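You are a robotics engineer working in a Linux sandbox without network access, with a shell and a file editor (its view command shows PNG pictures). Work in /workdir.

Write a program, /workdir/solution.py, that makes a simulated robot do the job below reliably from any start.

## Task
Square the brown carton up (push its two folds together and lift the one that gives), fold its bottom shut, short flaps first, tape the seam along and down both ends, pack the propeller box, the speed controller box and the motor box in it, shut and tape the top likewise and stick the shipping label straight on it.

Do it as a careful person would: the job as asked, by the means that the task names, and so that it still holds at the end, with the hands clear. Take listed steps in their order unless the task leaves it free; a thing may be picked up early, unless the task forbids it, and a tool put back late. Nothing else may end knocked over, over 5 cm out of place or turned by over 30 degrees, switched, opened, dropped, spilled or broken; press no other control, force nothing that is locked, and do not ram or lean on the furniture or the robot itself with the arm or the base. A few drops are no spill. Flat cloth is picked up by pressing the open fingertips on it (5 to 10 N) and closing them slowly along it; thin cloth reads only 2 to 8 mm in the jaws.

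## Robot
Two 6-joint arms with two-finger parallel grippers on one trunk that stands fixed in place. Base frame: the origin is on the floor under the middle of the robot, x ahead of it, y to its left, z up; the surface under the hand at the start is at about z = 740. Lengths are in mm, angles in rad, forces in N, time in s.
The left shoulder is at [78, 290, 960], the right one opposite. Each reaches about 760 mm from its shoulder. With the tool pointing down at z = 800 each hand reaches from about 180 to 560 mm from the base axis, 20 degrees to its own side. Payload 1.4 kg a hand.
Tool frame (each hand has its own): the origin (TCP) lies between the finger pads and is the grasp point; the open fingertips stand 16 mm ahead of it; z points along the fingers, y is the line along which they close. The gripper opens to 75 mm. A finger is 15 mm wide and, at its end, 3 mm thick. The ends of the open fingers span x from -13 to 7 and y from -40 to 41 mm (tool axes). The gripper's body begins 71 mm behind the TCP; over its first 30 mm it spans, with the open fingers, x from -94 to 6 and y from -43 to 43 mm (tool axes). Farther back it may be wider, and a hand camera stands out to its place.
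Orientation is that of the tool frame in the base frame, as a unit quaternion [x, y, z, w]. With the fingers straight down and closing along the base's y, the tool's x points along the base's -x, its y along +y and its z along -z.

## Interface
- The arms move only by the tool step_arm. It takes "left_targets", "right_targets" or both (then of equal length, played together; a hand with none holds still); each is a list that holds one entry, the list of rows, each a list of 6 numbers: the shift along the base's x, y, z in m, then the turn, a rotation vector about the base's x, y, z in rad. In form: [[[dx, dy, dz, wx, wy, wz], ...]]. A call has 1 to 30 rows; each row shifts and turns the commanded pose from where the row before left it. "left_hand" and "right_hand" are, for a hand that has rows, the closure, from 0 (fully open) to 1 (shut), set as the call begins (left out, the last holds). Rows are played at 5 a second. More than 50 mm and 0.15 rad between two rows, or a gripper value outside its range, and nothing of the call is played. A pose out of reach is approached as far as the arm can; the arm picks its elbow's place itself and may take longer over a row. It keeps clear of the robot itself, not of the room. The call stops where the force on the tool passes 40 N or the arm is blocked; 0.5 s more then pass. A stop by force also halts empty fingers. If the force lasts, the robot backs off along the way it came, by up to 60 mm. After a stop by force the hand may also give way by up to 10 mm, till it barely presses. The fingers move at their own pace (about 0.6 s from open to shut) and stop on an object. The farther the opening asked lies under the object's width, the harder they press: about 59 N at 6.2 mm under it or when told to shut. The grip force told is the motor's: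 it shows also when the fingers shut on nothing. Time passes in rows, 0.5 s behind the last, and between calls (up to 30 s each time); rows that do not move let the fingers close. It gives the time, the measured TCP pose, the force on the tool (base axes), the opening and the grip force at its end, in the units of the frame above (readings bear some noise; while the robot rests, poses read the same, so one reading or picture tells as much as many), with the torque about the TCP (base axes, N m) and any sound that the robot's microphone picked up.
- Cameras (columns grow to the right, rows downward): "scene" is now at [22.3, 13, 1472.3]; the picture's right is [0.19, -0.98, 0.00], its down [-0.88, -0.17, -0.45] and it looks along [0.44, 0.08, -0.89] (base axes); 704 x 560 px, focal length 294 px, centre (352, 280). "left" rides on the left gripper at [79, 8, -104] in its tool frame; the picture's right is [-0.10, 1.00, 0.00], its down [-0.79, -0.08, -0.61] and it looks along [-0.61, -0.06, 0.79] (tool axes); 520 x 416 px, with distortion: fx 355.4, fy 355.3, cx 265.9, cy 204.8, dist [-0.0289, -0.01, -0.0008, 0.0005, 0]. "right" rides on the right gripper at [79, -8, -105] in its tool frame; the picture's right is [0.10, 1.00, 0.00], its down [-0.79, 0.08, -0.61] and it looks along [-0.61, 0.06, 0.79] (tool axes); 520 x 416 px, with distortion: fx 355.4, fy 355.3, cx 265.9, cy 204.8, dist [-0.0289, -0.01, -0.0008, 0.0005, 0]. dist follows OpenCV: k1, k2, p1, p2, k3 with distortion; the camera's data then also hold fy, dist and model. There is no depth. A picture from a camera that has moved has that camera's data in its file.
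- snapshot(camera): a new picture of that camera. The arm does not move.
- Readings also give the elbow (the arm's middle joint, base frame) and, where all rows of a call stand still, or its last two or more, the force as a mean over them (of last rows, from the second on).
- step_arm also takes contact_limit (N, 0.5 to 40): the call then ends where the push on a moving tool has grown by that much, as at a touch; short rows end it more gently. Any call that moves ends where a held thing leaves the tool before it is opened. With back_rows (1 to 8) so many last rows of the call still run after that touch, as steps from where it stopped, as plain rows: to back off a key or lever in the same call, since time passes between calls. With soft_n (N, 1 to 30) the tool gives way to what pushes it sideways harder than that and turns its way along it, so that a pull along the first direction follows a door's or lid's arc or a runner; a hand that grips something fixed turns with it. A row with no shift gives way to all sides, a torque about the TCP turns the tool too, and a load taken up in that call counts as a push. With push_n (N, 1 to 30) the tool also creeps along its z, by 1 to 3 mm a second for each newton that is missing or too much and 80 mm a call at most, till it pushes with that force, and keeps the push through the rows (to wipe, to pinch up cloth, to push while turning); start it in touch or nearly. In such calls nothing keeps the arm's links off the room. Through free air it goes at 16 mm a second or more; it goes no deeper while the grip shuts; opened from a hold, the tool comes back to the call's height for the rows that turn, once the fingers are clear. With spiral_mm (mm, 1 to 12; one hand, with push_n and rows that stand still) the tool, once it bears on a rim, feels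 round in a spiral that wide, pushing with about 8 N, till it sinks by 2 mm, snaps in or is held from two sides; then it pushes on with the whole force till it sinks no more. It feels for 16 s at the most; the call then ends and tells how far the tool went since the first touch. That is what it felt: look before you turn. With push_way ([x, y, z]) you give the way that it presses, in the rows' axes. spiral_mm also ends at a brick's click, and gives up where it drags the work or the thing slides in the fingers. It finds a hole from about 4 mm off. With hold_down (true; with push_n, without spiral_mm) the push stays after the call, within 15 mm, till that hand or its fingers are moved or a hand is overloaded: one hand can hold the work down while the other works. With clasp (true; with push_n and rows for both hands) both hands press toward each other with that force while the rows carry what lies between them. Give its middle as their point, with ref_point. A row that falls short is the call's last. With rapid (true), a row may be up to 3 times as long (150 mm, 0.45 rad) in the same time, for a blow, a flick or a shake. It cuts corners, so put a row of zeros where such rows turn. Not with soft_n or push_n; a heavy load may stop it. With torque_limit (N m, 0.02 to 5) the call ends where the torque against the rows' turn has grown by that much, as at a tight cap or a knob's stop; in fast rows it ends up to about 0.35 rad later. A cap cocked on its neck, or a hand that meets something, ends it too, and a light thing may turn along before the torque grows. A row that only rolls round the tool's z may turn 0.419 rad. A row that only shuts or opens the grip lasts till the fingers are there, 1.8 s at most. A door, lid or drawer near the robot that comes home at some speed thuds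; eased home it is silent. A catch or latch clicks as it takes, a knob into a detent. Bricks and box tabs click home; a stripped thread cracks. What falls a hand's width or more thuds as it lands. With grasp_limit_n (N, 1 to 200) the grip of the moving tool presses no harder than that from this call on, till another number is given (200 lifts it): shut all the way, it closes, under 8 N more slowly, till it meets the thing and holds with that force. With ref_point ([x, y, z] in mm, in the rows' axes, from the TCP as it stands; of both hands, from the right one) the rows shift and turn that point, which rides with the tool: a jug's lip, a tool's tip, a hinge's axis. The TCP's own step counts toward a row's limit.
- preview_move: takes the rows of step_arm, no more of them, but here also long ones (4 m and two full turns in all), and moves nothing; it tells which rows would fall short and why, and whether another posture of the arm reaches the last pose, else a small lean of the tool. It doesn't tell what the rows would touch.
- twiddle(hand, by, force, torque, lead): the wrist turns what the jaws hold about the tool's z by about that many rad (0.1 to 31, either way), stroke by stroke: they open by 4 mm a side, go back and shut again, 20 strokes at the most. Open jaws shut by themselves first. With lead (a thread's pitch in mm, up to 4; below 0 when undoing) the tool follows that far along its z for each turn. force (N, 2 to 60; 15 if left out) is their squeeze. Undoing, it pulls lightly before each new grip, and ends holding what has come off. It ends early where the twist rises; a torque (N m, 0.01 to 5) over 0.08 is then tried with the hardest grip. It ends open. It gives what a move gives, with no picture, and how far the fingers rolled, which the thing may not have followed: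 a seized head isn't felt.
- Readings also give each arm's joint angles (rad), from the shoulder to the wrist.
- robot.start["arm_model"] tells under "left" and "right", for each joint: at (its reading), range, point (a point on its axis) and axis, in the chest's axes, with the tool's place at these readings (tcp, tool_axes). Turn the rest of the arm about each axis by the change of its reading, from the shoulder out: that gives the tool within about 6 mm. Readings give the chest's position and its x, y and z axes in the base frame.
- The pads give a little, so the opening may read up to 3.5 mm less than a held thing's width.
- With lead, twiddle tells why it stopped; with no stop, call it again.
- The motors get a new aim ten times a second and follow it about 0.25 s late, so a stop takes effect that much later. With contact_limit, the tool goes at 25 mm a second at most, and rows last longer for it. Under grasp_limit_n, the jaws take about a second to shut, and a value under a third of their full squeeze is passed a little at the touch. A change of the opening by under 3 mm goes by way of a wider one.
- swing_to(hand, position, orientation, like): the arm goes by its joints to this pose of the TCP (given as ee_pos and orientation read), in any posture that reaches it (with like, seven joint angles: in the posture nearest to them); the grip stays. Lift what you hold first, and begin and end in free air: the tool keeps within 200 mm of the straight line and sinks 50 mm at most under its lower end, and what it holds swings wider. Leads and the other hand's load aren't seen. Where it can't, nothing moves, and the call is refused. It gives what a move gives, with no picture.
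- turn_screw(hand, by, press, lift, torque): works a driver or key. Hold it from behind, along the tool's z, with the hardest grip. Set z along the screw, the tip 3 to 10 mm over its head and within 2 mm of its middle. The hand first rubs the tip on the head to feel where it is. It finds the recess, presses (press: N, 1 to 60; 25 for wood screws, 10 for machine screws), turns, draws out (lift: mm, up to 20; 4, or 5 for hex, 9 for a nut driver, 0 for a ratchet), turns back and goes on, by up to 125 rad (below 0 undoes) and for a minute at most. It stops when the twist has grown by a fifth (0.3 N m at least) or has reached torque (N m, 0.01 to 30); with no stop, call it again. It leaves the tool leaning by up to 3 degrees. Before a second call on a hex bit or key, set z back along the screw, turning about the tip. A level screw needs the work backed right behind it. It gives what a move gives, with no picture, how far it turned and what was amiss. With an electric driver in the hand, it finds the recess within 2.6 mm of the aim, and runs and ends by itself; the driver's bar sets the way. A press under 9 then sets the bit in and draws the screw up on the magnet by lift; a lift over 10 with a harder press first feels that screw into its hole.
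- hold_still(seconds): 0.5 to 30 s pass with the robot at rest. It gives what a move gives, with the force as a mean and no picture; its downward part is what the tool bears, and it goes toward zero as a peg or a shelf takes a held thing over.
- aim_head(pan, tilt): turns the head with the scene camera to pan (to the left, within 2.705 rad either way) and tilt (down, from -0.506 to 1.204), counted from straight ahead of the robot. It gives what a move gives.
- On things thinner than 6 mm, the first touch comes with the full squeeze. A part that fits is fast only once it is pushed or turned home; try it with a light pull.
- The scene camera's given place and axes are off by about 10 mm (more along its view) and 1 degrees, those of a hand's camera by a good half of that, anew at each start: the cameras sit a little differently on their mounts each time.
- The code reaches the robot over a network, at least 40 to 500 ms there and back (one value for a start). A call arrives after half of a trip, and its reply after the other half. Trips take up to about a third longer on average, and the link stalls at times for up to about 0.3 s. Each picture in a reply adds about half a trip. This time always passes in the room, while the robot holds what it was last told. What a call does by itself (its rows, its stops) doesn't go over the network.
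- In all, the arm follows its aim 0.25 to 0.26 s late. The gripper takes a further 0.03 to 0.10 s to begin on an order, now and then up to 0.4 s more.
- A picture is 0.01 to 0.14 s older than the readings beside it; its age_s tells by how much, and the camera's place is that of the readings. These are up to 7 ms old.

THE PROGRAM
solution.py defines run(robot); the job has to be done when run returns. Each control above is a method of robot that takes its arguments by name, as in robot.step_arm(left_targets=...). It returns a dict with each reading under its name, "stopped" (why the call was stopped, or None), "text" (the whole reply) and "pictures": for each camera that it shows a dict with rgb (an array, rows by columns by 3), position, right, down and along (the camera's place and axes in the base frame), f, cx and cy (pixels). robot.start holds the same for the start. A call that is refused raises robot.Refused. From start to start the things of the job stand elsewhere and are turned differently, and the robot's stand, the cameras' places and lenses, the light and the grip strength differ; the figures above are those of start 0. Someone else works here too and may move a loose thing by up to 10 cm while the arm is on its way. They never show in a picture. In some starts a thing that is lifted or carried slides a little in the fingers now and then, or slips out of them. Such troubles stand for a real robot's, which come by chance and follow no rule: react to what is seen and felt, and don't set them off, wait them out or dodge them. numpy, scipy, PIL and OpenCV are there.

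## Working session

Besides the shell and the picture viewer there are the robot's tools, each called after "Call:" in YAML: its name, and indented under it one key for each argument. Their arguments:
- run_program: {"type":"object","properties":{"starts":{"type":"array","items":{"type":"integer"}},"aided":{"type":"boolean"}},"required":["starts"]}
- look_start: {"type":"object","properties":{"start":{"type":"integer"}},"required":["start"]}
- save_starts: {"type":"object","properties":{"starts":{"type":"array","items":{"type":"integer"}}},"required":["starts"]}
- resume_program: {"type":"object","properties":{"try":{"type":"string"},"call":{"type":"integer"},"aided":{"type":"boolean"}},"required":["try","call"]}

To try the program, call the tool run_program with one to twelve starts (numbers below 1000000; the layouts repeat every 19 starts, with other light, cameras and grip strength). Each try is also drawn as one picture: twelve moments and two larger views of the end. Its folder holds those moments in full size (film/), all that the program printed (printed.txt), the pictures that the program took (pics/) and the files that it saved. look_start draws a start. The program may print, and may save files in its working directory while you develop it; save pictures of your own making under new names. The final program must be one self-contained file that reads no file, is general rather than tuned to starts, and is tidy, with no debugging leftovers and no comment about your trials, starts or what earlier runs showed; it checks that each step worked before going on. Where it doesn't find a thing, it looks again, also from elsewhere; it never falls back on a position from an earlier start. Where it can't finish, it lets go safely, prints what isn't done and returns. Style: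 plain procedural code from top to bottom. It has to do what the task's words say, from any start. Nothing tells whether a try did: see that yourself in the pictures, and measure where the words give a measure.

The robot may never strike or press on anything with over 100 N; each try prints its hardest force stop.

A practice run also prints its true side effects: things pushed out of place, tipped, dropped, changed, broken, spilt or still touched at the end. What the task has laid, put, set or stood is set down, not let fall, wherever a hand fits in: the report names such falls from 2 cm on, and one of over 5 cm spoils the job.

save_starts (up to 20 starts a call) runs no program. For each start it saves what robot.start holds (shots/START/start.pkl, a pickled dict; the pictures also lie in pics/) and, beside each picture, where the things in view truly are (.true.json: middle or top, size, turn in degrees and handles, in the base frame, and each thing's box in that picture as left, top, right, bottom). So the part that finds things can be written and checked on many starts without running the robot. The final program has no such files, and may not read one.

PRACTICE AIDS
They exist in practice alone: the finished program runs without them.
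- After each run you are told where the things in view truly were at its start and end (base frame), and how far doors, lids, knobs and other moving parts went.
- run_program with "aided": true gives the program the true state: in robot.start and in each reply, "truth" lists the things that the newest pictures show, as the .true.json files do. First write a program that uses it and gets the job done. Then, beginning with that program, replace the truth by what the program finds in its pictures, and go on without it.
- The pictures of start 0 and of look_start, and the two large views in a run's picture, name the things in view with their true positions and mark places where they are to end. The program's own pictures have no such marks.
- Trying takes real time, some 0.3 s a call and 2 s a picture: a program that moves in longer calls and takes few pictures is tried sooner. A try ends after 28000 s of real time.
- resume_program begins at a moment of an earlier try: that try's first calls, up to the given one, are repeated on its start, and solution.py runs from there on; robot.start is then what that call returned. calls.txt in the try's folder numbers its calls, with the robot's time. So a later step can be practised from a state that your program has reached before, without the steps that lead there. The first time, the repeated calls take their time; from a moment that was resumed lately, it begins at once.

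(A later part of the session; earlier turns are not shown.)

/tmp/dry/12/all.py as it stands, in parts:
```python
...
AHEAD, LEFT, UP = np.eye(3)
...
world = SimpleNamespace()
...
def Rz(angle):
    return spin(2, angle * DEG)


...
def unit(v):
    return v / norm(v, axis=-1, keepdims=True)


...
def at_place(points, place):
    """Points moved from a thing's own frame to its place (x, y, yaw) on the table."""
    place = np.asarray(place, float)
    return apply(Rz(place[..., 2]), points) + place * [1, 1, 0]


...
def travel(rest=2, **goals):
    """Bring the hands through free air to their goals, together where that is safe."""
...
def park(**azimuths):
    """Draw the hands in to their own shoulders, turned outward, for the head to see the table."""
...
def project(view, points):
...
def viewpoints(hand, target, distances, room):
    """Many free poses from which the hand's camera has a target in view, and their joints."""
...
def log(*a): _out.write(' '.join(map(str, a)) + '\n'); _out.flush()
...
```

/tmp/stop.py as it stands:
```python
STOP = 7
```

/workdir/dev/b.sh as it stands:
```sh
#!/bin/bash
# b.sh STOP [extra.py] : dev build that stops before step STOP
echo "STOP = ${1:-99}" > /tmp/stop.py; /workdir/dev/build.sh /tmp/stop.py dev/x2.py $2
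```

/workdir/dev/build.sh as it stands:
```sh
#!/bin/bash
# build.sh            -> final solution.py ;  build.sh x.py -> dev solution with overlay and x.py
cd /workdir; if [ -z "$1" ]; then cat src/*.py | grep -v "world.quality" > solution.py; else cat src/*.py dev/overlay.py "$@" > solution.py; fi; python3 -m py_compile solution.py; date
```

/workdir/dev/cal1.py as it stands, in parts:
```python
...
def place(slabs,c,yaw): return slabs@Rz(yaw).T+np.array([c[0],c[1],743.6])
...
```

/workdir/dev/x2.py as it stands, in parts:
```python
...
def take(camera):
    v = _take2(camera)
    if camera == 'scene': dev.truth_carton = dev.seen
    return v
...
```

View /tmp/m.png

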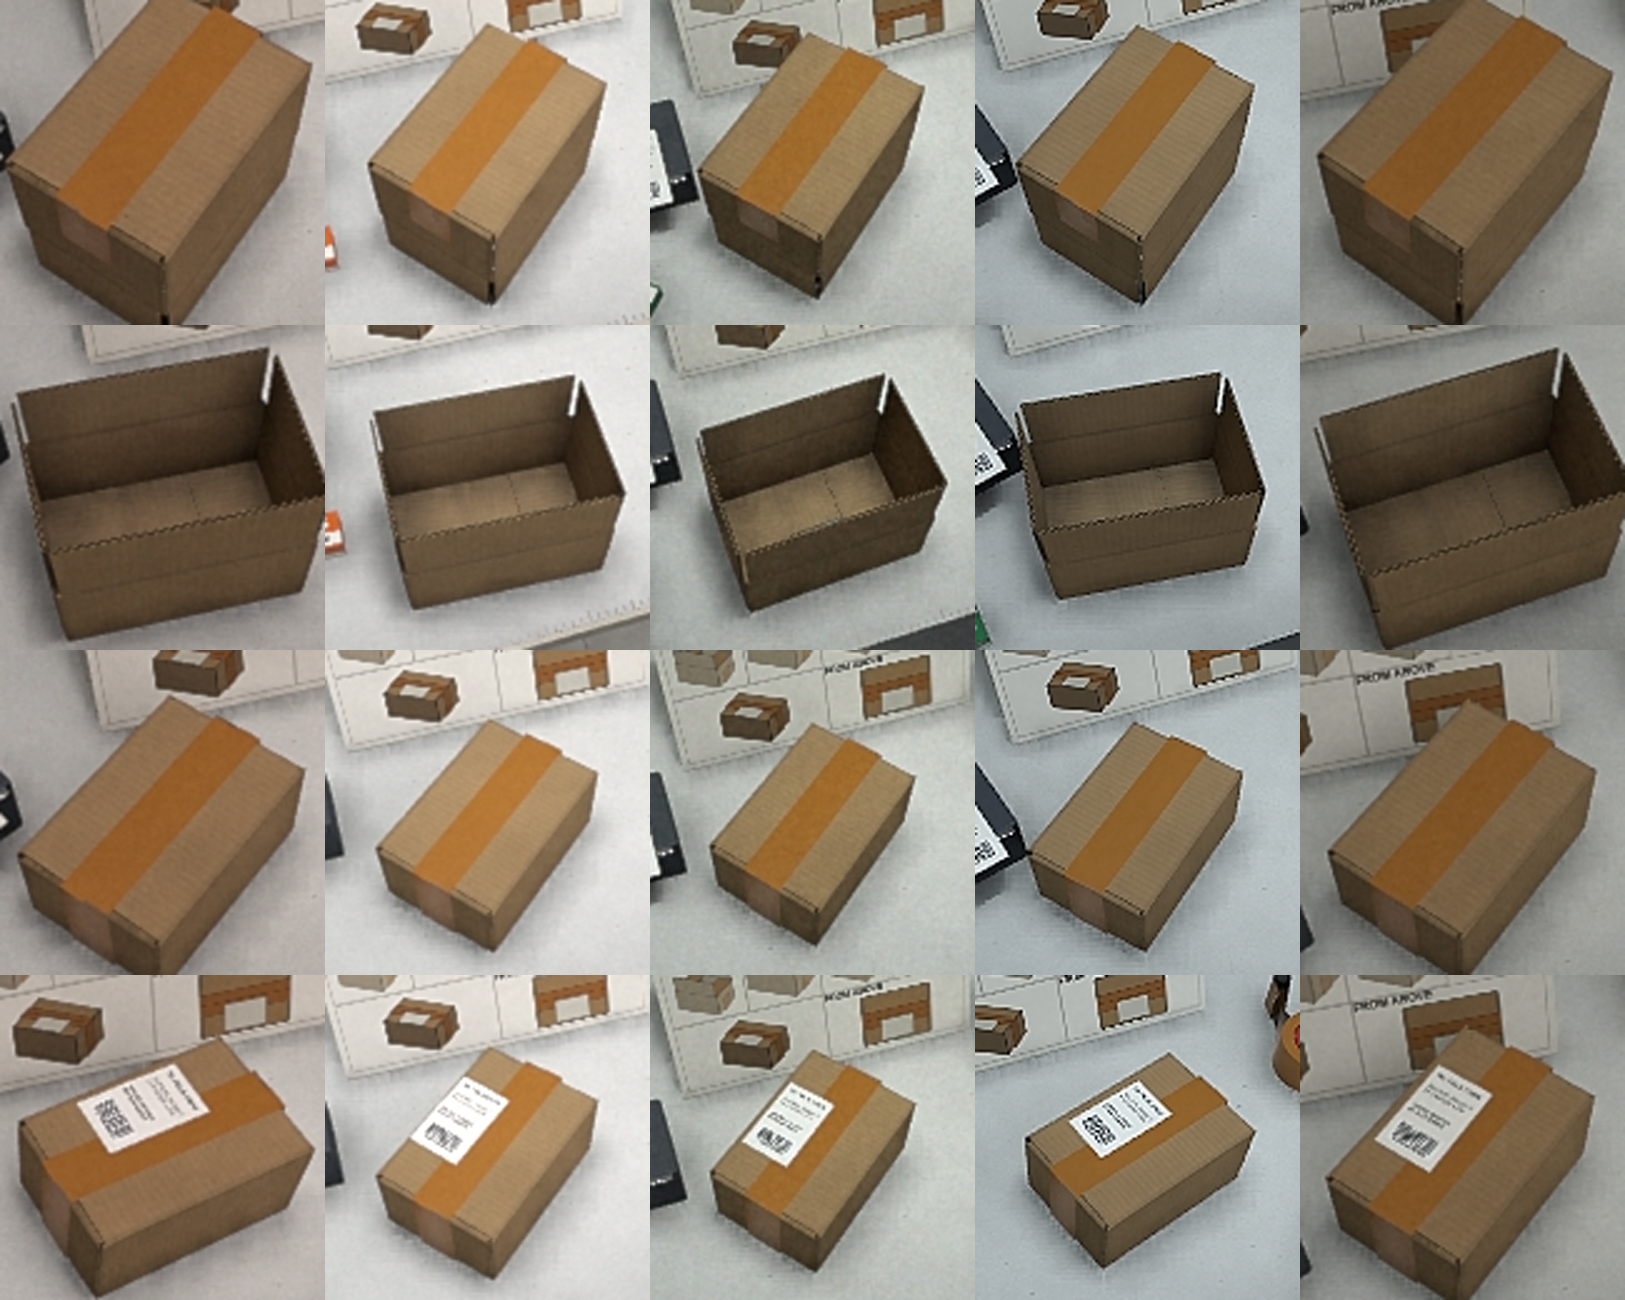

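```bash
cd /workdir; cat > dev/insp.py <<'E'
def inspect():
    try:
        c = world.carton
        for hand, s in (('right', -1), ('left', 1)):
            target = at_place(np.array([0, s * 108., 790]), c.place); n = Rz(c.place[2]) @ (s * LEFT)
            goals, q = viewpoints(hand, target, (230, 380), 35)
            if not goals: continue
            g = max(goals, key=lambda g: unit(g.p + g.R @ world.arms[hand].mount[0] - target) @ n)
            travel(rest=4, **{hand: g}); v = take(hand); u = project(v, target).astype(int)
            cv2.imwrite('end_%s.png' % hand, v.rgb[max(u[1] - 110, 0):u[1] + 110, max(u[0] - 110, 0):u[0] + 110, ::-1]); park()
    except Trouble as t: log('inspect', t)
STEPS = list(STEPS) + [('inspect', inspect)]
MAX_TROUBLES = 7
E
sed -i 's/world.reply\[.time.\] > 2300/world.reply["time"] > 2700/' dev/x2.py; cat > dev/sum.sh <<'E'
#!/bin/bash
for d in /workdir/runs/$1*; do echo "== ${d##*/} $(grep END $d/out.txt)"; grep "PRINT\|GAVE\|ABORT\|leant\|>> drag\|Error\|ALL DONE\|^inspect" $d/out.txt | cut -c1-150; done; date
E
chmod +x dev/sum.sh; dev/b.sh 99 dev/insp.py
```

```text
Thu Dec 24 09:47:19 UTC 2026
```

Call:
run_program:
  starts: [60,61,62,63,64,65,66,67,68,69,71,73]
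  aided: true

```text
start 60: the program ran to its end; ended at 1868 s after 802 calls; force stops 0; side effects: none; picture: runs/059_start60/film.png
truly, at the start (base frame, mm): brown carton middle [389.0, -181.0, 742.0], turned -90.0 degrees; propeller box middle [486.0, 44.0, 754.0], turned 111.0 degrees; brown carton inside top [347.0, -181.0, 813.0], turned -90.0 degrees; speed controller box middle [393.0, 200.0, 753.0], turned -30.0 degrees; motor box middle [359.0, 25.0, 761.0], turned -96.0 degrees; shipping label middle [587.0, 73.0, 815.0], turned -83.0 degrees; brown carton front bottom flap middle [306.0, -182.0, 742.0], turned to 0.0 degrees (shut 90.0, open 0.0); brown carton left bottom flap middle [309.0, -147.0, 748.0], turned to 0.0 degrees (shut 90.0, open 0.0); brown carton back bottom flap middle [307.0, -322.0, 751.0], turned to 0.0 degrees (shut 90.0, open 0.0); brown carton left wall middle [389.0, -146.0, 748.0], turned to 2.0 degrees (shut 90.0, open 0.0); brown carton back wall middle [390.0, -321.0, 751.0], turned to 178.0 degrees (shut 90.0, open 0.0); brown carton front top flap middle [473.0, -181.0, 742.0], turned to 0.0 degrees (shut 90.0, open 0.0); brown carton left top flap middle [469.0, -145.0, 748.0], turned to 0.0 degrees (shut 90.0, open 0.0); brown carton back top flap middle [474.0, -320.0, 751.0], turned to 0.0 degrees (shut 90.0, open 0.0); carton leaflet middle [712.0, -230.0, 873.0], turned -84.0 degrees
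truly, at the end (base frame, mm): brown carton middle [486.0, -205.0, 790.0], turned -69.0 degrees; shipping label middle [452.0, -226.0, 840.0], turned -159.0 degrees; brown carton right top flap middle [445.0, -299.0, 834.0], turned to 89.9 degrees (shut 90.0, open 0.0); brown carton back top flap middle [386.0, -246.0, 838.0], turned to 89.9 degrees (shut 90.0, open 0.0); brown carton back wall middle [353.0, -259.0, 790.0], turned to 91.0 degrees (shut 90.0, open 0.0); brown carton right wall middle [458.0, -332.0, 790.0], turned to 89.0 degrees (shut 90.0, open 0.0); brown carton front top flap middle [453.0, -218.0, 838.0], turned to 90.3 degrees (shut 90.0, open 0.0); brown carton left top flap middle [394.0, -166.0, 834.0], turned to 89.9 degrees (shut 90.0, open 0.0); brown carton left wall middle [381.0, -133.0, 790.0], turned to 89.0 degrees (shut 90.0, open 0.0); brown carton left bottom flap middle [394.0, -166.0, 745.0], turned to 89.7 degrees (shut 90.0, open 0.0); red tape gun middle [589.0, -555.0, 769.0], turned 4.0 degrees
truly, parts that move: brown carton front bottom flap turns from 90 (shut) to 0 (open) degrees: 0 at the start, 0 to 90.3 on the way, 90 at the end; brown carton left bottom flap turns from 90 (shut) to 0 (open) degrees: 0 at the start, 0 to 148.1 on the way, 89.7 at the end; brown carton back bottom flap turns from 90 (shut) to 0 (open) degrees: 0 at the start, 0 to 90.4 on the way, 89.9 at the end; brown carton left wall turns from 90 (shut) to 0 (open) degrees: 2 at the start, 2 to 135 on the way, 89 at the end; brown carton back wall turns from 90 (shut) to 0 (open) degrees: 178 at the start, 45 to 178 on the way, 91 at the end; brown carton front top flap turns from 90 (shut) to 0 (open) degrees: 0 at the start, -0.5 to 90.3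 on the way, 90.3 at the end; brown carton left top flap turns from 90 (shut) to 0 (open) degrees: 0 at the start, -0.3 to 142.9 on the way, 89.9 at the end; brown carton back top flap turns from 90 (shut) to 0 (open) degrees: 0 at the start, -1 to 90.4 on the way, 89.9 at the end

start 61: the program ran to its end; ended at 1837 s after 711 calls; force stops 0; side effects: none; picture: runs/059_start61/film.png
truly, at the start (base frame, mm): brown carton middle [316.0, -208.0, 742.0], turned -64.0 degrees; propeller box middle [349.0, 124.0, 754.0], turned 92.0 degrees; brown carton inside top [278.0, -226.0, 813.0], turned -64.0 degrees; speed controller box middle [263.0, 57.0, 753.0], turned 8.0 degrees; motor box middle [263.0, -31.0, 761.0], turned -71.0 degrees; shipping label middle [477.0, 39.0, 815.0], turned -74.0 degrees; brown carton front bottom flap middle [240.0, -244.0, 742.0], turned to 0.0 degrees (shut 90.0, open 0.0); brown carton back bottom flap middle [301.0, -371.0, 751.0], turned to 0.0 degrees (shut 90.0, open 0.0); brown carton left bottom flap middle [228.0, -211.0, 748.0], turned to 0.0 degrees (shut 90.0, open 0.0); brown carton back wall middle [376.0, -334.0, 751.0], turned to 178.0 degrees (shut 90.0, open 0.0); brown carton left wall middle [300.0, -177.0, 748.0], turned to 2.0 degrees (shut 90.0, open 0.0); brown carton front top flap middle [391.0, -172.0, 742.0], turned to 0.0 degrees (shut 90.0, open 0.0); brown carton left top flap middle [372.0, -142.0, 748.0], turned to 0.0 degrees (shut 90.0, open 0.0); brown carton back top flap middle [452.0, -298.0, 751.0], turned to 0.0 degrees (shut 90.0, open 0.0); label feeder middle [509.0, 48.0, 777.0], turned -74.0 degrees; red tape gun middle [401.0, -543.0, 769.0], turned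 11.0 degrees
truly, at the end (base frame, mm): brown carton middle [493.0, -221.0, 790.0], turned -72.0 degrees; shipping label middle [458.0, -236.0, 840.0], turned -162.0 degrees; brown carton right top flap middle [447.0, -313.0, 834.0], turned to 89.9 degrees (shut 90.0, open 0.0); brown carton back top flap middle [392.0, -258.0, 838.0], turned to 89.9 degrees (shut 90.0, open 0.0); brown carton back wall middle [358.0, -269.0, 790.0], turned to 91.5 degrees (shut 90.0, open 0.0); red tape gun middle [403.0, -543.0, 769.0], turned 10.0 degrees; brown carton right wall middle [459.0, -347.0, 790.0], turned to 88.5 degrees (shut 90.0, open 0.0); brown carton front top flap middle [459.0, -232.0, 838.0], turned to 90.2 degrees (shut 90.0, open 0.0); brown carton left top flap middle [404.0, -177.0, 834.0], turned to 89.9 degrees (shut 90.0, open 0.0); brown carton left wall middle [392.0, -144.0, 790.0], turned to 88.5 degrees (shut 90.0, open 0.0); brown carton left bottom flap middle [404.0, -177.0, 745.0], turned to 89.7 degrees (shut 90.0, open 0.0); label feeder middle [509.0, 48.0, 777.0], turned -74.0 degrees
truly, parts that move: brown carton front bottom flap turns from 90 (shut) to 0 (open) degrees: 0 at the start, -1.5 to 90.3 on the way, 90 at the end; brown carton back bottom flap turns from 90 (shut) to 0 (open) degrees: 0 at the start, -1.5 to 90.3 on the way, 90 at the end; brown carton left bottom flap turns from 90 (shut) to 0 (open) degrees: 0 at the start, 0 to 143.3 on the way, 89.7 at the end; brown carton back wall turns from 90 (shut) to 0 (open) degrees: 178 at the start, 45 to 178 on the way, 91.5 at the end; brown carton left wall turns from 90 (shut) to 0 (open) degrees: 2 at the start, 2 to 135 on the way, 88.5 at the end; brown carton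 front top flap turns from 90 (shut) to 0 (open) degrees: 0 at the start, -0.2 to 90.3 on the way, 90.2 at the end; brown carton left top flap turns from 90 (shut) to 0 (open) degrees: 0 at the start, -1.6 to 145 on the way, 89.9 at the end; brown carton back top flap turns from 90 (shut) to 0 (open) degrees: 0 at the start, -0.3 to 90.4 on the way, 89.9 at the end

start 62: the program ran to its end; ended at 1713 s after 655 calls; force stops 0; side effects: none; picture: runs/059_start62/film.png
truly, at the start (base frame, mm): propeller box middle [445.0, 117.0, 754.0], turned -127.0 degrees; brown carton inside top [442.0, -120.0, 813.0], turned -120.0 degrees; speed controller box middle [306.0, 222.0, 753.0], turned 121.0 degrees; motor box middle [292.0, 31.0, 761.0], turned -178.0 degrees; shipping label middle [554.0, 93.0, 815.0], turned -84.0 degrees; brown carton back bottom flap middle [337.0, -221.0, 751.0], turned to 0.0 degrees (shut 90.0, open 0.0); brown carton front bottom flap middle [406.0, -99.0, 742.0], turned to 0.0 degrees (shut 90.0, open 0.0); brown carton left bottom flap middle [427.0, -71.0, 748.0], turned to 0.0 degrees (shut 90.0, open 0.0); brown carton back wall middle [409.0, -262.0, 751.0], turned to 178.0 degrees (shut 90.0, open 0.0); brown carton left wall middle [496.0, -110.0, 748.0], turned to 2.0 degrees (shut 90.0, open 0.0); brown carton back top flap middle [482.0, -304.0, 751.0], turned to 0.0 degrees (shut 90.0, open 0.0); brown carton front top flap middle [552.0, -183.0, 742.0], turned to 0.0 degrees (shut 90.0, open 0.0); brown carton left top flap middle [566.0, -150.0, 748.0], turned to 0.0 degrees (shut 90.0, open 0.0); label feeder middle [586.0, 96.0, 777.0], turned -84.0 degrees; red tape gun middle [413.0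, -485.0, 769.0], turned 13.0 degrees
truly, at the end (base frame, mm): brown carton middle [476.0, -210.0, 790.0], turned -70.0 degrees; shipping label middle [440.0, -226.0, 841.0], turned -160.0 degrees; brown carton right top flap middle [433.0, -303.0, 834.0], turned to 89.9 degrees (shut 90.0, open 0.0); brown carton back top flap middle [375.0, -250.0, 838.0], turned to 89.9 degrees (shut 90.0, open 0.0); brown carton back wall middle [342.0, -262.0, 790.0], turned to 91.1 degrees (shut 90.0, open 0.0); red tape gun middle [412.0, -483.0, 769.0], turned 14.0 degrees; brown carton right wall middle [445.0, -337.0, 790.0], turned to 88.9 degrees (shut 90.0, open 0.0); brown carton front top flap middle [442.0, -223.0, 838.0], turned to 90.3 degrees (shut 90.0, open 0.0); brown carton left top flap middle [385.0, -169.0, 834.0], turned to 89.9 degrees (shut 90.0, open 0.0); brown carton left wall middle [372.0, -136.0, 790.0], turned to 88.9 degrees (shut 90.0, open 0.0); brown carton left bottom flap middle [385.0, -169.0, 746.0], turned to 89.7 degrees (shut 90.0, open 0.0); label feeder middle [586.0, 96.0, 777.0], turned -84.0 degrees
truly, parts that move: brown carton back bottom flap turns from 90 (shut) to 0 (open) degrees: 0 at the start, -0.2 to 90.4 on the way, 89.9 at the end; brown carton front bottom flap turns from 90 (shut) to 0 (open) degrees: 0 at the start, -0.3 to 90.3 on the way, 89.9 at the end; brown carton left bottom flap turns from 90 (shut) to 0 (open) degrees: 0 at the start, 0 to 146 on the way, 89.7 at the end; brown carton back wall turns from 90 (shut) to 0 (open) degrees: 178 at the start, 45 to 178 on the way, 91.1 at the end; brown carton left wall turns from 90 (shut) to 0 (open) degrees: 2 at the start, 2 to 135 on the way, 88.9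 at the end; brown carton back top flap turns from 90 (shut) to 0 (open) degrees: 0 at the start, 0 to 90.4 on the way, 89.9 at the end; brown carton front top flap turns from 90 (shut) to 0 (open) degrees: 0 at the start, -0.5 to 90.3 on the way, 90.3 at the end; brown carton left top flap turns from 90 (shut) to 0 (open) degrees: 0 at the start, -0.9 to 145 on the way, 89.9 at the end

start 63: the program ran to its end; ended at 1758 s after 731 calls; force stops 0; side effects: none; picture: runs/059_start63/film.png
truly, at the start (base frame, mm): brown carton middle [322.0, -126.0, 742.0], turned -50.0 degrees; propeller box middle [245.0, 144.0, 754.0], turned -178.0 degrees; brown carton inside top [290.0, -153.0, 813.0], turned -50.0 degrees; speed controller box middle [414.0, 236.0, 753.0], turned -4.0 degrees; motor box middle [306.0, 309.0, 761.0], turned -148.0 degrees; shipping label middle [383.0, 74.0, 815.0], turned -68.0 degrees; label feeder middle [413.0, 86.0, 777.0], turned -68.0 degrees; brown carton left wall middle [299.0, -99.0, 748.0], turned to 2.0 degrees (shut 90.0, open 0.0); brown carton left bottom flap middle [238.0, -150.0, 748.0], turned to 0.0 degrees (shut 90.0, open 0.0); brown carton left top flap middle [361.0, -48.0, 748.0], turned to 0.0 degrees (shut 90.0, open 0.0); brown carton front bottom flap middle [258.0, -180.0, 742.0], turned to 0.0 degrees (shut 90.0, open 0.0); brown carton front top flap middle [386.0, -72.0, 742.0], turned to 0.0 degrees (shut 90.0, open 0.0); brown carton back wall middle [412.0, -233.0, 751.0], turned to 178.0 degrees (shut 90.0, open 0.0); brown carton back bottom flap middle [347.0, -287.0, 751.0], turned to 0.0 degrees (shut 90.0, open 0.0); brown carton back top flap middle [476.0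, -180.0, 751.0], turned to 0.0 degrees (shut 90.0, open 0.0); carton leaflet middle [673.0, -95.0, 873.0], turned -94.0 degrees
truly, at the end (base frame, mm): brown carton middle [485.0, -169.0, 790.0], turned -59.0 degrees; shipping label middle [456.0, -193.0, 840.0], turned -148.0 degrees; red tape gun middle [344.0, -519.0, 769.0], turned 15.0 degrees; brown carton back top flap middle [393.0, -227.0, 838.0], turned to 90.0 degrees (shut 90.0, open 0.0); brown carton right top flap middle [459.0, -268.0, 834.0], turned to 90.0 degrees (shut 90.0, open 0.0); brown carton back wall middle [363.0, -245.0, 790.0], turned to 91.4 degrees (shut 90.0, open 0.0); brown carton right wall middle [478.0, -299.0, 790.0], turned to 88.6 degrees (shut 90.0, open 0.0); brown carton front top flap middle [454.0, -187.0, 838.0], turned to 90.3 degrees (shut 90.0, open 0.0); label feeder middle [413.0, 86.0, 777.0], turned -68.0 degrees; brown carton left top flap middle [388.0, -145.0, 834.0], turned to 90.0 degrees (shut 90.0, open 0.0); brown carton left wall middle [369.0, -115.0, 790.0], turned to 88.6 degrees (shut 90.0, open 0.0)
truly, parts that move: brown carton left wall turns from 90 (shut) to 0 (open) degrees: 2 at the start, 2 to 135 on the way, 88.6 at the end; brown carton left bottom flap turns from 90 (shut) to 0 (open) degrees: 0 at the start, 0 to 144.8 on the way, 89.7 at the end; brown carton left top flap turns from 90 (shut) to 0 (open) degrees: 0 at the start, -2.4 to 145 on the way, 90 at the end; brown carton front bottom flap turns from 90 (shut) to 0 (open) degrees: 0 at the start, -1.5 to 90.3 on the way, 90 at the end; brown carton front top flap turns from 90 (shut) to 0 (open) degrees: 0 at the start, -0.4 to 90.3 on the way, 90.3 at the end; brown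 carton back wall turns from 90 (shut) to 0 (open) degrees: 178 at the start, 45 to 178 on the way, 91.4 at the end; brown carton back bottom flap turns from 90 (shut) to 0 (open) degrees: 0 at the start, -1.5 to 90.3 on the way, 90 at the end; brown carton back top flap turns from 90 (shut) to 0 (open) degrees: 0 at the start, -0.6 to 90.4 on the way, 90 at the end

start 64: the program ran to its end; ended at 2097 s after 804 calls; force stops 0; side effects: none; picture: runs/059_start64/film.png
truly, at the start (base frame, mm): brown carton middle [365.0, -230.0, 742.0], turned -90.0 degrees; propeller box middle [365.0, 5.0, 754.0], turned -93.0 degrees; brown carton inside top [323.0, -230.0, 813.0], turned -90.0 degrees; speed controller box middle [335.0, 151.0, 753.0], turned 175.0 degrees; motor box middle [234.0, -67.0, 761.0], turned 27.0 degrees; shipping label middle [468.0, 0.0, 815.0], turned -90.0 degrees; brown carton back bottom flap middle [281.0, -370.0, 751.0], turned to 0.0 degrees (shut 90.0, open 0.0); brown carton back wall middle [365.0, -370.0, 751.0], turned to 178.0 degrees (shut 90.0, open 0.0); brown carton front bottom flap middle [281.0, -230.0, 742.0], turned to 0.0 degrees (shut 90.0, open 0.0); brown carton back top flap middle [449.0, -370.0, 751.0], turned to 0.0 degrees (shut 90.0, open 0.0); brown carton left bottom flap middle [285.0, -195.0, 748.0], turned to 0.0 degrees (shut 90.0, open 0.0); brown carton left wall middle [365.0, -195.0, 748.0], turned to 2.0 degrees (shut 90.0, open 0.0); brown carton front top flap middle [449.0, -230.0, 742.0], turned to 0.0 degrees (shut 90.0, open 0.0); brown carton left top flap middle [445.0, -195.0, 748.0], turned to 0.0 degrees (shut 90.0, open 0.0); label feeder middle [501.0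, 0.0, 777.0], turned -90.0 degrees; red tape gun middle [389.0, -591.0, 769.0], turned 10.0 degrees
truly, at the end (base frame, mm): brown carton middle [485.0, -168.0, 790.0], turned -54.0 degrees; shipping label middle [456.0, -199.0, 841.0], turned -146.0 degrees; brown carton back top flap middle [400.0, -235.0, 838.0], turned to 89.8 degrees (shut 90.0, open 0.0); brown carton back wall middle [371.0, -256.0, 790.0], turned to 92.0 degrees (shut 90.0, open 0.0); brown carton right top flap middle [469.0, -271.0, 834.0], turned to 89.9 degrees (shut 90.0, open 0.0); red tape gun middle [395.0, -590.0, 769.0], turned 11.0 degrees; brown carton right wall middle [491.0, -299.0, 790.0], turned to 88.0 degrees (shut 90.0, open 0.0); brown carton front top flap middle [456.0, -189.0, 838.0], turned to 90.3 degrees (shut 90.0, open 0.0); brown carton left top flap middle [388.0, -154.0, 834.0], turned to 89.9 degrees (shut 90.0, open 0.0); brown carton left wall middle [366.0, -125.0, 790.0], turned to 88.0 degrees (shut 90.0, open 0.0); label feeder middle [501.0, 0.0, 777.0], turned -90.0 degrees; carton leaflet middle [699.0, -300.0, 873.0], turned -90.0 degrees
truly, parts that move: brown carton back bottom flap turns from 90 (shut) to 0 (open) degrees: 0 at the start, -2.6 to 90.3 on the way, 89.8 at the end; brown carton back wall turns from 90 (shut) to 0 (open) degrees: 178 at the start, 45 to 178 on the way, 92 at the end; brown carton front bottom flap turns from 90 (shut) to 0 (open) degrees: 0 at the start, -2.7 to 90.3 on the way, 89.8 at the end; brown carton back top flap turns from 90 (shut) to 0 (open) degrees: 0 at the start, -0.2 to 90.3 on the way, 89.8 at the end; brown carton left bottom flap turns from 90 (shut) to 0 (open) degrees: 0 at the start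, 0 to 147.6 on the way, 89.7 at the end; brown carton left wall turns from 90 (shut) to 0 (open) degrees: 2 at the start, 2 to 135 on the way, 88 at the end; brown carton front top flap turns from 90 (shut) to 0 (open) degrees: 0 at the start, 0 to 90.3 on the way, 90.3 at the end; brown carton left top flap turns from 90 (shut) to 0 (open) degrees: 0 at the start, -1.5 to 145.1 on the way, 89.9 at the end

start 65: the program ran to its end; ended at 1690 s after 624 calls; force stops 0; side effects: none; picture: runs/059_start65/film.png
truly, at the start (base frame, mm): brown carton middle [356.0, -70.0, 742.0], turned -62.0 degrees; propeller box middle [415.0, 168.0, 754.0], turned -102.0 degrees; brown carton inside top [319.0, -90.0, 813.0], turned -62.0 degrees; speed controller box middle [304.0, 232.0, 753.0], turned -63.0 degrees; motor box middle [303.0, 137.0, 761.0], turned -79.0 degrees; shipping label middle [542.0, 168.0, 815.0], turned -112.0 degrees; brown carton left wall middle [339.0, -39.0, 748.0], turned to 2.0 degrees (shut 90.0, open 0.0); brown carton left bottom flap middle [269.0, -77.0, 748.0], turned to 0.0 degrees (shut 90.0, open 0.0); brown carton front bottom flap middle [282.0, -110.0, 742.0], turned to 0.0 degrees (shut 90.0, open 0.0); brown carton left top flap middle [409.0, -2.0, 748.0], turned to 0.0 degrees (shut 90.0, open 0.0); brown carton front top flap middle [430.0, -31.0, 742.0], turned to 0.0 degrees (shut 90.0, open 0.0); brown carton back wall middle [422.0, -194.0, 751.0], turned to 178.0 degrees (shut 90.0, open 0.0); brown carton back bottom flap middle [348.0, -233.0, 751.0], turned to 0.0 degrees (shut 90.0, open 0.0); brown carton back top flap middle [496.0, -154.0, 751.0], turned to 0.0 degrees (shut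 90.0, open 0.0); label feeder middle [572.0, 156.0, 777.0], turned -112.0 degrees; red tape gun middle [435.0, -454.0, 769.0], turned -7.0 degrees
truly, at the end (base frame, mm): brown carton middle [492.0, -89.0, 790.0], turned -51.0 degrees; shipping label middle [463.0, -115.0, 840.0], turned -141.0 degrees; red tape gun middle [436.0, -453.0, 769.0], turned -7.0 degrees; brown carton back top flap middle [410.0, -159.0, 838.0], turned to 89.8 degrees (shut 90.0, open 0.0); brown carton back wall middle [383.0, -182.0, 790.0], turned to 91.2 degrees (shut 90.0, open 0.0); label feeder middle [572.0, 156.0, 777.0], turned -112.0 degrees; brown carton right wall middle [505.0, -218.0, 790.0], turned to 88.8 degrees (shut 90.0, open 0.0); brown carton front top flap middle [465.0, -112.0, 838.0], turned to 90.3 degrees (shut 90.0, open 0.0); brown carton left top flap middle [393.0, -80.0, 834.0], turned to 90.0 degrees (shut 90.0, open 0.0); brown carton left wall middle [370.0, -53.0, 790.0], turned to 88.8 degrees (shut 90.0, open 0.0)
truly, parts that move: brown carton left wall turns from 90 (shut) to 0 (open) degrees: 2 at the start, 2 to 135 on the way, 88.8 at the end; brown carton left bottom flap turns from 90 (shut) to 0 (open) degrees: 0 at the start, 0 to 148.2 on the way, 89.7 at the end; brown carton front bottom flap turns from 90 (shut) to 0 (open) degrees: 0 at the start, -1.5 to 90.3 on the way, 89.9 at the end; brown carton left top flap turns from 90 (shut) to 0 (open) degrees: 0 at the start, -1.5 to 145.1 on the way, 90 at the end; brown carton front top flap turns from 90 (shut) to 0 (open) degrees: 0 at the start, 0 to 90.3 on the way, 90.3 at the end; brown carton back wall turns from 90 (shut) to 0 (open) degrees: 178 at the start, 45 to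 178 on the way, 91.2 at the end; brown carton back bottom flap turns from 90 (shut) to 0 (open) degrees: 0 at the start, -1.5 to 90.3 on the way, 90 at the end; brown carton back top flap turns from 90 (shut) to 0 (open) degrees: 0 at the start, -0.4 to 90.3 on the way, 89.8 at the end

start 66: the program ran to its end; ended at 1617 s after 677 calls; force stops 0; side effects: none; picture: runs/059_start66/film.png
truly, at the start (base frame, mm): propeller box middle [362.0, 176.0, 754.0], turned -31.0 degrees; brown carton inside top [323.0, -187.0, 813.0], turned -115.0 degrees; speed controller box middle [236.0, 198.0, 753.0], turned 112.0 degrees; motor box middle [272.0, 28.0, 761.0], turned 32.0 degrees; shipping label middle [498.0, 42.0, 815.0], turned -65.0 degrees; brown carton left bottom flap middle [304.0, -139.0, 748.0], turned to 0.0 degrees (shut 90.0, open 0.0); brown carton front bottom flap middle [285.0, -169.0, 742.0], turned to 0.0 degrees (shut 90.0, open 0.0); brown carton left wall middle [376.0, -173.0, 748.0], turned to 2.0 degrees (shut 90.0, open 0.0); brown carton back bottom flap middle [226.0, -296.0, 751.0], turned to 0.0 degrees (shut 90.0, open 0.0); brown carton back wall middle [302.0, -331.0, 751.0], turned to 178.0 degrees (shut 90.0, open 0.0); brown carton left top flap middle [449.0, -207.0, 748.0], turned to 0.0 degrees (shut 90.0, open 0.0); brown carton front top flap middle [437.0, -240.0, 742.0], turned to 0.0 degrees (shut 90.0, open 0.0); brown carton back top flap middle [378.0, -367.0, 751.0], turned to 0.0 degrees (shut 90.0, open 0.0); label feeder middle [528.0, 56.0, 777.0], turned -65.0 degrees
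truly, at the end (base frame, mm): brown carton middle [501.0, -253.0, 790.0], turned -79.0 degrees; shipping label middle [463.0, -261.0, 840.0], turned -170.0 degrees; brown carton right top flap middle [443.0, -337.0, 834.0], turned to 89.9 degrees (shut 90.0, open 0.0); brown carton back top flap middle [395.0, -275.0, 838.0], turned to 89.8 degrees (shut 90.0, open 0.0); brown carton back wall middle [360.0, -281.0, 790.0], turned to 90.5 degrees (shut 90.0, open 0.0); brown carton right wall middle [450.0, -372.0, 790.0], turned to 89.5 degrees (shut 90.0, open 0.0); red tape gun middle [384.0, -565.0, 769.0], turned 29.0 degrees; brown carton front top flap middle [466.0, -260.0, 838.0], turned to 90.3 degrees (shut 90.0, open 0.0); brown carton left top flap middle [417.0, -197.0, 834.0], turned to 89.9 degrees (shut 90.0, open 0.0); brown carton left wall middle [410.0, -162.0, 790.0], turned to 89.5 degrees (shut 90.0, open 0.0); brown carton left bottom flap middle [417.0, -197.0, 745.0], turned to 89.7 degrees (shut 90.0, open 0.0); label feeder middle [528.0, 56.0, 777.0], turned -65.0 degrees; carton leaflet middle [679.0, -333.0, 873.0], turned -92.0 degrees
truly, parts that move: brown carton left bottom flap turns from 90 (shut) to 0 (open) degrees: 0 at the start, 0 to 147.1 on the way, 89.7 at the end; brown carton front bottom flap turns from 90 (shut) to 0 (open) degrees: 0 at the start, 0 to 90.3 on the way, 89.9 at the end; brown carton left wall turns from 90 (shut) to 0 (open) degrees: 2 at the start, 2 to 135 on the way, 89.5 at the end; brown carton back bottom flap turns from 90 (shut) to 0 (open) degrees: 0 at the start, 0 to 90.3 on the way, 89.9 at the end; brown carton back wall turns from 90 (shut) to 0 (open) degrees: 178 at the start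, 45 to 178 on the way, 90.5 at the end; brown carton left top flap turns from 90 (shut) to 0 (open) degrees: 0 at the start, -1.5 to 145 on the way, 89.9 at the end; brown carton front top flap turns from 90 (shut) to 0 (open) degrees: 0 at the start, -0.4 to 90.3 on the way, 90.3 at the end; brown carton back top flap turns from 90 (shut) to 0 (open) degrees: 0 at the start, -0.3 to 90.3 on the way, 89.8 at the end

start 67: the program ran to its end; ended at 1923 s after 752 calls; force stops 0; side effects: none; picture: runs/059_start67/film.png
truly, at the start (base frame, mm): brown carton middle [347.0, -216.0, 742.0], turned -97.0 degrees; propeller box middle [369.0, 12.0, 754.0], turned -87.0 degrees; brown carton inside top [305.0, -210.0, 813.0], turned -97.0 degrees; speed controller box middle [240.0, 165.0, 753.0], turned 73.0 degrees; motor box middle [291.0, 59.0, 761.0], turned 96.0 degrees; shipping label middle [466.0, 9.0, 815.0], turned -77.0 degrees; brown carton back wall middle [329.0, -355.0, 751.0], turned to 178.0 degrees (shut 90.0, open 0.0); brown carton back bottom flap middle [245.0, -344.0, 751.0], turned to 0.0 degrees (shut 90.0, open 0.0); brown carton back top flap middle [412.0, -365.0, 751.0], turned to 0.0 degrees (shut 90.0, open 0.0); brown carton front bottom flap middle [263.0, -205.0, 742.0], turned to 0.0 degrees (shut 90.0, open 0.0); brown carton left wall middle [351.0, -181.0, 748.0], turned to 2.0 degrees (shut 90.0, open 0.0); brown carton left bottom flap middle [272.0, -171.0, 748.0], turned to 0.0 degrees (shut 90.0, open 0.0); brown carton front top flap middle [430.0, -227.0, 742.0], turned to 0.0 degrees (shut 90.0, open 0.0); brown carton left top flap middle [430.0, -191.0, 748.0], turned to 0.0 degrees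 (shut 90.0, open 0.0); label feeder middle [498.0, 16.0, 777.0], turned -77.0 degrees; red tape gun middle [450.0, -567.0, 769.0], turned 3.0 degrees
truly, at the end (base frame, mm): brown carton middle [494.0, -234.0, 790.0], turned -71.0 degrees; shipping label middle [455.0, -249.0, 840.0], turned -161.0 degrees; brown carton back top flap middle [392.0, -270.0, 838.0], turned to 89.9 degrees (shut 90.0, open 0.0); brown carton right top flap middle [449.0, -325.0, 834.0], turned to 89.9 degrees (shut 90.0, open 0.0); brown carton back wall middle [358.0, -282.0, 790.0], turned to 90.4 degrees (shut 90.0, open 0.0); brown carton right wall middle [461.0, -359.0, 790.0], turned to 89.6 degrees (shut 90.0, open 0.0); brown carton front top flap middle [460.0, -246.0, 838.0], turned to 90.2 degrees (shut 90.0, open 0.0); brown carton left top flap middle [403.0, -191.0, 834.0], turned to 89.9 degrees (shut 90.0, open 0.0); red tape gun middle [448.0, -564.0, 769.0], turned 3.0 degrees; brown carton left wall middle [391.0, -157.0, 790.0], turned to 89.6 degrees (shut 90.0, open 0.0); brown carton left bottom flap middle [403.0, -191.0, 745.0], turned to 89.7 degrees (shut 90.0, open 0.0); label feeder middle [498.0, 16.0, 777.0], turned -77.0 degrees
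truly, parts that move: brown carton back wall turns from 90 (shut) to 0 (open) degrees: 178 at the start, 45 to 178 on the way, 90.4 at the end; brown carton back bottom flap turns from 90 (shut) to 0 (open) degrees: 0 at the start, -0.2 to 90.3 on the way, 90 at the end; brown carton back top flap turns from 90 (shut) to 0 (open) degrees: 0 at the start, -0.2 to 90.3 on the way, 89.9 at the end; brown carton front bottom flap turns from 90 (shut) to 0 (open) degrees: 0 at the start, -0.2 to 90.3 on the way, 90 at the end; brown carton left wall turns from 90 (shut) to 0 (open) degrees: 2 at the start, 2 to 135 on the way, 89.6 at the end; brown carton left bottom flap turns from 90 (shut) to 0 (open) degrees: 0 at the start, 0 to 145.3 on the way, 89.7 at the end; brown carton front top flap turns from 90 (shut) to 0 (open) degrees: 0 at the start, -0.3 to 90.3 on the way, 90.2 at the end; brown carton left top flap turns from 90 (shut) to 0 (open) degrees: 0 at the start, -1.5 to 145.1 on the way, 89.9 at the end

start 68: the program ran to its end; ended at 1803 s after 662 calls; force stops 0; side effects: none; picture: runs/059_start68/film.png
truly, at the start (base frame, mm): brown carton middle [482.0, -124.0, 742.0], turned -86.0 degrees; propeller box middle [499.0, 305.0, 754.0], turned 0.0 degrees; brown carton inside top [440.0, -128.0, 813.0], turned -86.0 degrees; speed controller box middle [380.0, 321.0, 753.0], turned 89.0 degrees; motor box middle [390.0, 92.0, 761.0], turned -101.0 degrees; shipping label middle [498.0, 134.0, 815.0], turned -81.0 degrees; brown carton left bottom flap middle [400.0, -95.0, 748.0], turned to 0.0 degrees (shut 90.0, open 0.0); brown carton front bottom flap middle [399.0, -131.0, 742.0], turned to 0.0 degrees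 (shut 90.0, open 0.0); label feeder middle [530.0, 139.0, 777.0], turned -81.0 degrees; brown carton back bottom flap middle [409.0, -270.0, 751.0], turned to 0.0 degrees (shut 90.0, open 0.0); brown carton left wall middle [480.0, -89.0, 748.0], turned to 2.0 degrees (shut 90.0, open 0.0); brown carton back wall middle [493.0, -264.0, 751.0], turned to 178.0 degrees (shut 90.0, open 0.0); brown carton left top flap middle [559.0, -83.0, 748.0], turned to 0.0 degrees (shut 90.0, open 0.0); brown carton front top flap middle [566.0, -118.0, 742.0], turned to 0.0 degrees (shut 90.0, open 0.0); brown carton back top flap middle [576.0, -258.0, 751.0], turned to 0.0 degrees (shut 90.0, open 0.0)
truly, at the end (base frame, mm): brown carton middle [504.0, -165.0, 790.0], turned -58.0 degrees; shipping label middle [478.0, -186.0, 840.0], turned -148.0 degrees; brown carton back top flap middle [414.0, -226.0, 838.0], turned to 89.9 degrees (shut 90.0, open 0.0); brown carton back wall middle [384.0, -245.0, 790.0], turned to 91.6 degrees (shut 90.0, open 0.0); brown carton right top flap middle [481.0, -266.0, 834.0], turned to 89.7 degrees (shut 90.0, open 0.0); brown carton right wall middle [500.0, -295.0, 790.0], turned to 88.4 degrees (shut 90.0, open 0.0); brown carton front top flap middle [473.0, -184.0, 838.0], turned to 90.0 degrees (shut 90.0, open 0.0); brown carton left top flap middle [407.0, -144.0, 834.0], turned to 89.7 degrees (shut 90.0, open 0.0); label feeder middle [530.0, 139.0, 777.0], turned -81.0 degrees; red tape gun middle [553.0, -442.0, 769.0], turned -1.0 degrees; brown carton left wall middle [387.0, -114.0, 790.0], turned to 88.4 degrees (shut 90.0, open 0.0)
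truly, parts that move: brown carton left bottom flap turns from 90 (shut) to 0 (open) degrees: 0 at the start, 0 to 145.1 on the way, 89.7 at the end; brown carton front bottom flap turns from 90 (shut) to 0 (open) degrees: 0 at the start, 0 to 90.4 on the way, 89.9 at the end; brown carton back bottom flap turns from 90 (shut) to 0 (open) degrees: 0 at the start, 0 to 90.4 on the way, 89.9 at the end; brown carton left wall turns from 90 (shut) to 0 (open) degrees: 2 at the start, 2 to 135 on the way, 88.4 at the end; brown carton back wall turns from 90 (shut) to 0 (open) degrees: 178 at the start, 45 to 178 on the way, 91.6 at the end; brown carton left top flap turns from 90 (shut) to 0 (open) degrees: 0 at the start, -1.1 to 144.9 on the way, 89.7 at the end; brown carton front top flap turns from 90 (shut) to 0 (open) degrees: 0 at the start, -0.1 to 90.1 on the way, 90 at the end; brown carton back top flap turns from 90 (shut) to 0 (open) degrees: 0 at the start, -0.8 to 90.4 on the way, 89.9 at the end

start 69: the program ran to its end; ended at 1857 s after 655 calls; force stops 1, the hardest at 57 N; side effects: none; picture: runs/059_start69/film.png
truly, at the start (base frame, mm): propeller box middle [448.0, 3.0, 754.0], turned -177.0 degrees; brown carton inside top [336.0, -204.0, 813.0], turned -72.0 degrees; speed controller box middle [314.0, 217.0, 753.0], turned 131.0 degrees; motor box middle [298.0, 75.0, 761.0], turned 31.0 degrees; shipping label middle [435.0, 175.0, 815.0], turned -107.0 degrees; brown carton back wall middle [419.0, -324.0, 751.0], turned to 178.0 degrees (shut 90.0, open 0.0); brown carton back bottom flap middle [339.0, -350.0, 751.0], turned to 0.0 degrees (shut 90.0, open 0.0); brown carton front bottom flap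 middle [296.0, -216.0, 742.0], turned to 0.0 degrees (shut 90.0, open 0.0); brown carton left wall middle [365.0, -157.0, 748.0], turned to 2.0 degrees (shut 90.0, open 0.0); brown carton left bottom flap middle [289.0, -182.0, 748.0], turned to 0.0 degrees (shut 90.0, open 0.0); brown carton back top flap middle [499.0, -298.0, 751.0], turned to 0.0 degrees (shut 90.0, open 0.0); brown carton front top flap middle [456.0, -165.0, 742.0], turned to 0.0 degrees (shut 90.0, open 0.0); brown carton left top flap middle [441.0, -133.0, 748.0], turned to 0.0 degrees (shut 90.0, open 0.0); red tape gun middle [445.0, -522.0, 769.0], turned 10.0 degrees; label feeder middle [467.0, 165.0, 777.0], turned -107.0 degrees; carton leaflet middle [757.0, -118.0, 873.0], turned -83.0 degrees
truly, at the end (base frame, mm): brown carton middle [455.0, -94.0, 790.0], turned -38.0 degrees; shipping label middle [438.0, -119.0, 841.0], turned -130.0 degrees; label feeder middle [467.0, 165.0, 777.0], turned -107.0 degrees; red tape gun middle [447.0, -520.0, 769.0], turned 10.0 degrees; brown carton back top flap middle [391.0, -181.0, 838.0], turned to 89.9 degrees (shut 90.0, open 0.0); brown carton back wall middle [369.0, -209.0, 790.0], turned to 91.8 degrees (shut 90.0, open 0.0); brown carton right wall middle [495.0, -218.0, 790.0], turned to 88.2 degrees (shut 90.0, open 0.0); brown carton left top flap middle [356.0, -106.0, 834.0], turned to 90.0 degrees (shut 90.0, open 0.0); brown carton front top flap middle [432.0, -122.0, 838.0], turned to 90.3 degrees (shut 90.0, open 0.0); brown carton left wall middle [328.0, -85.0, 790.0], turned to 88.2 degrees (shut 90.0, open 0.0)
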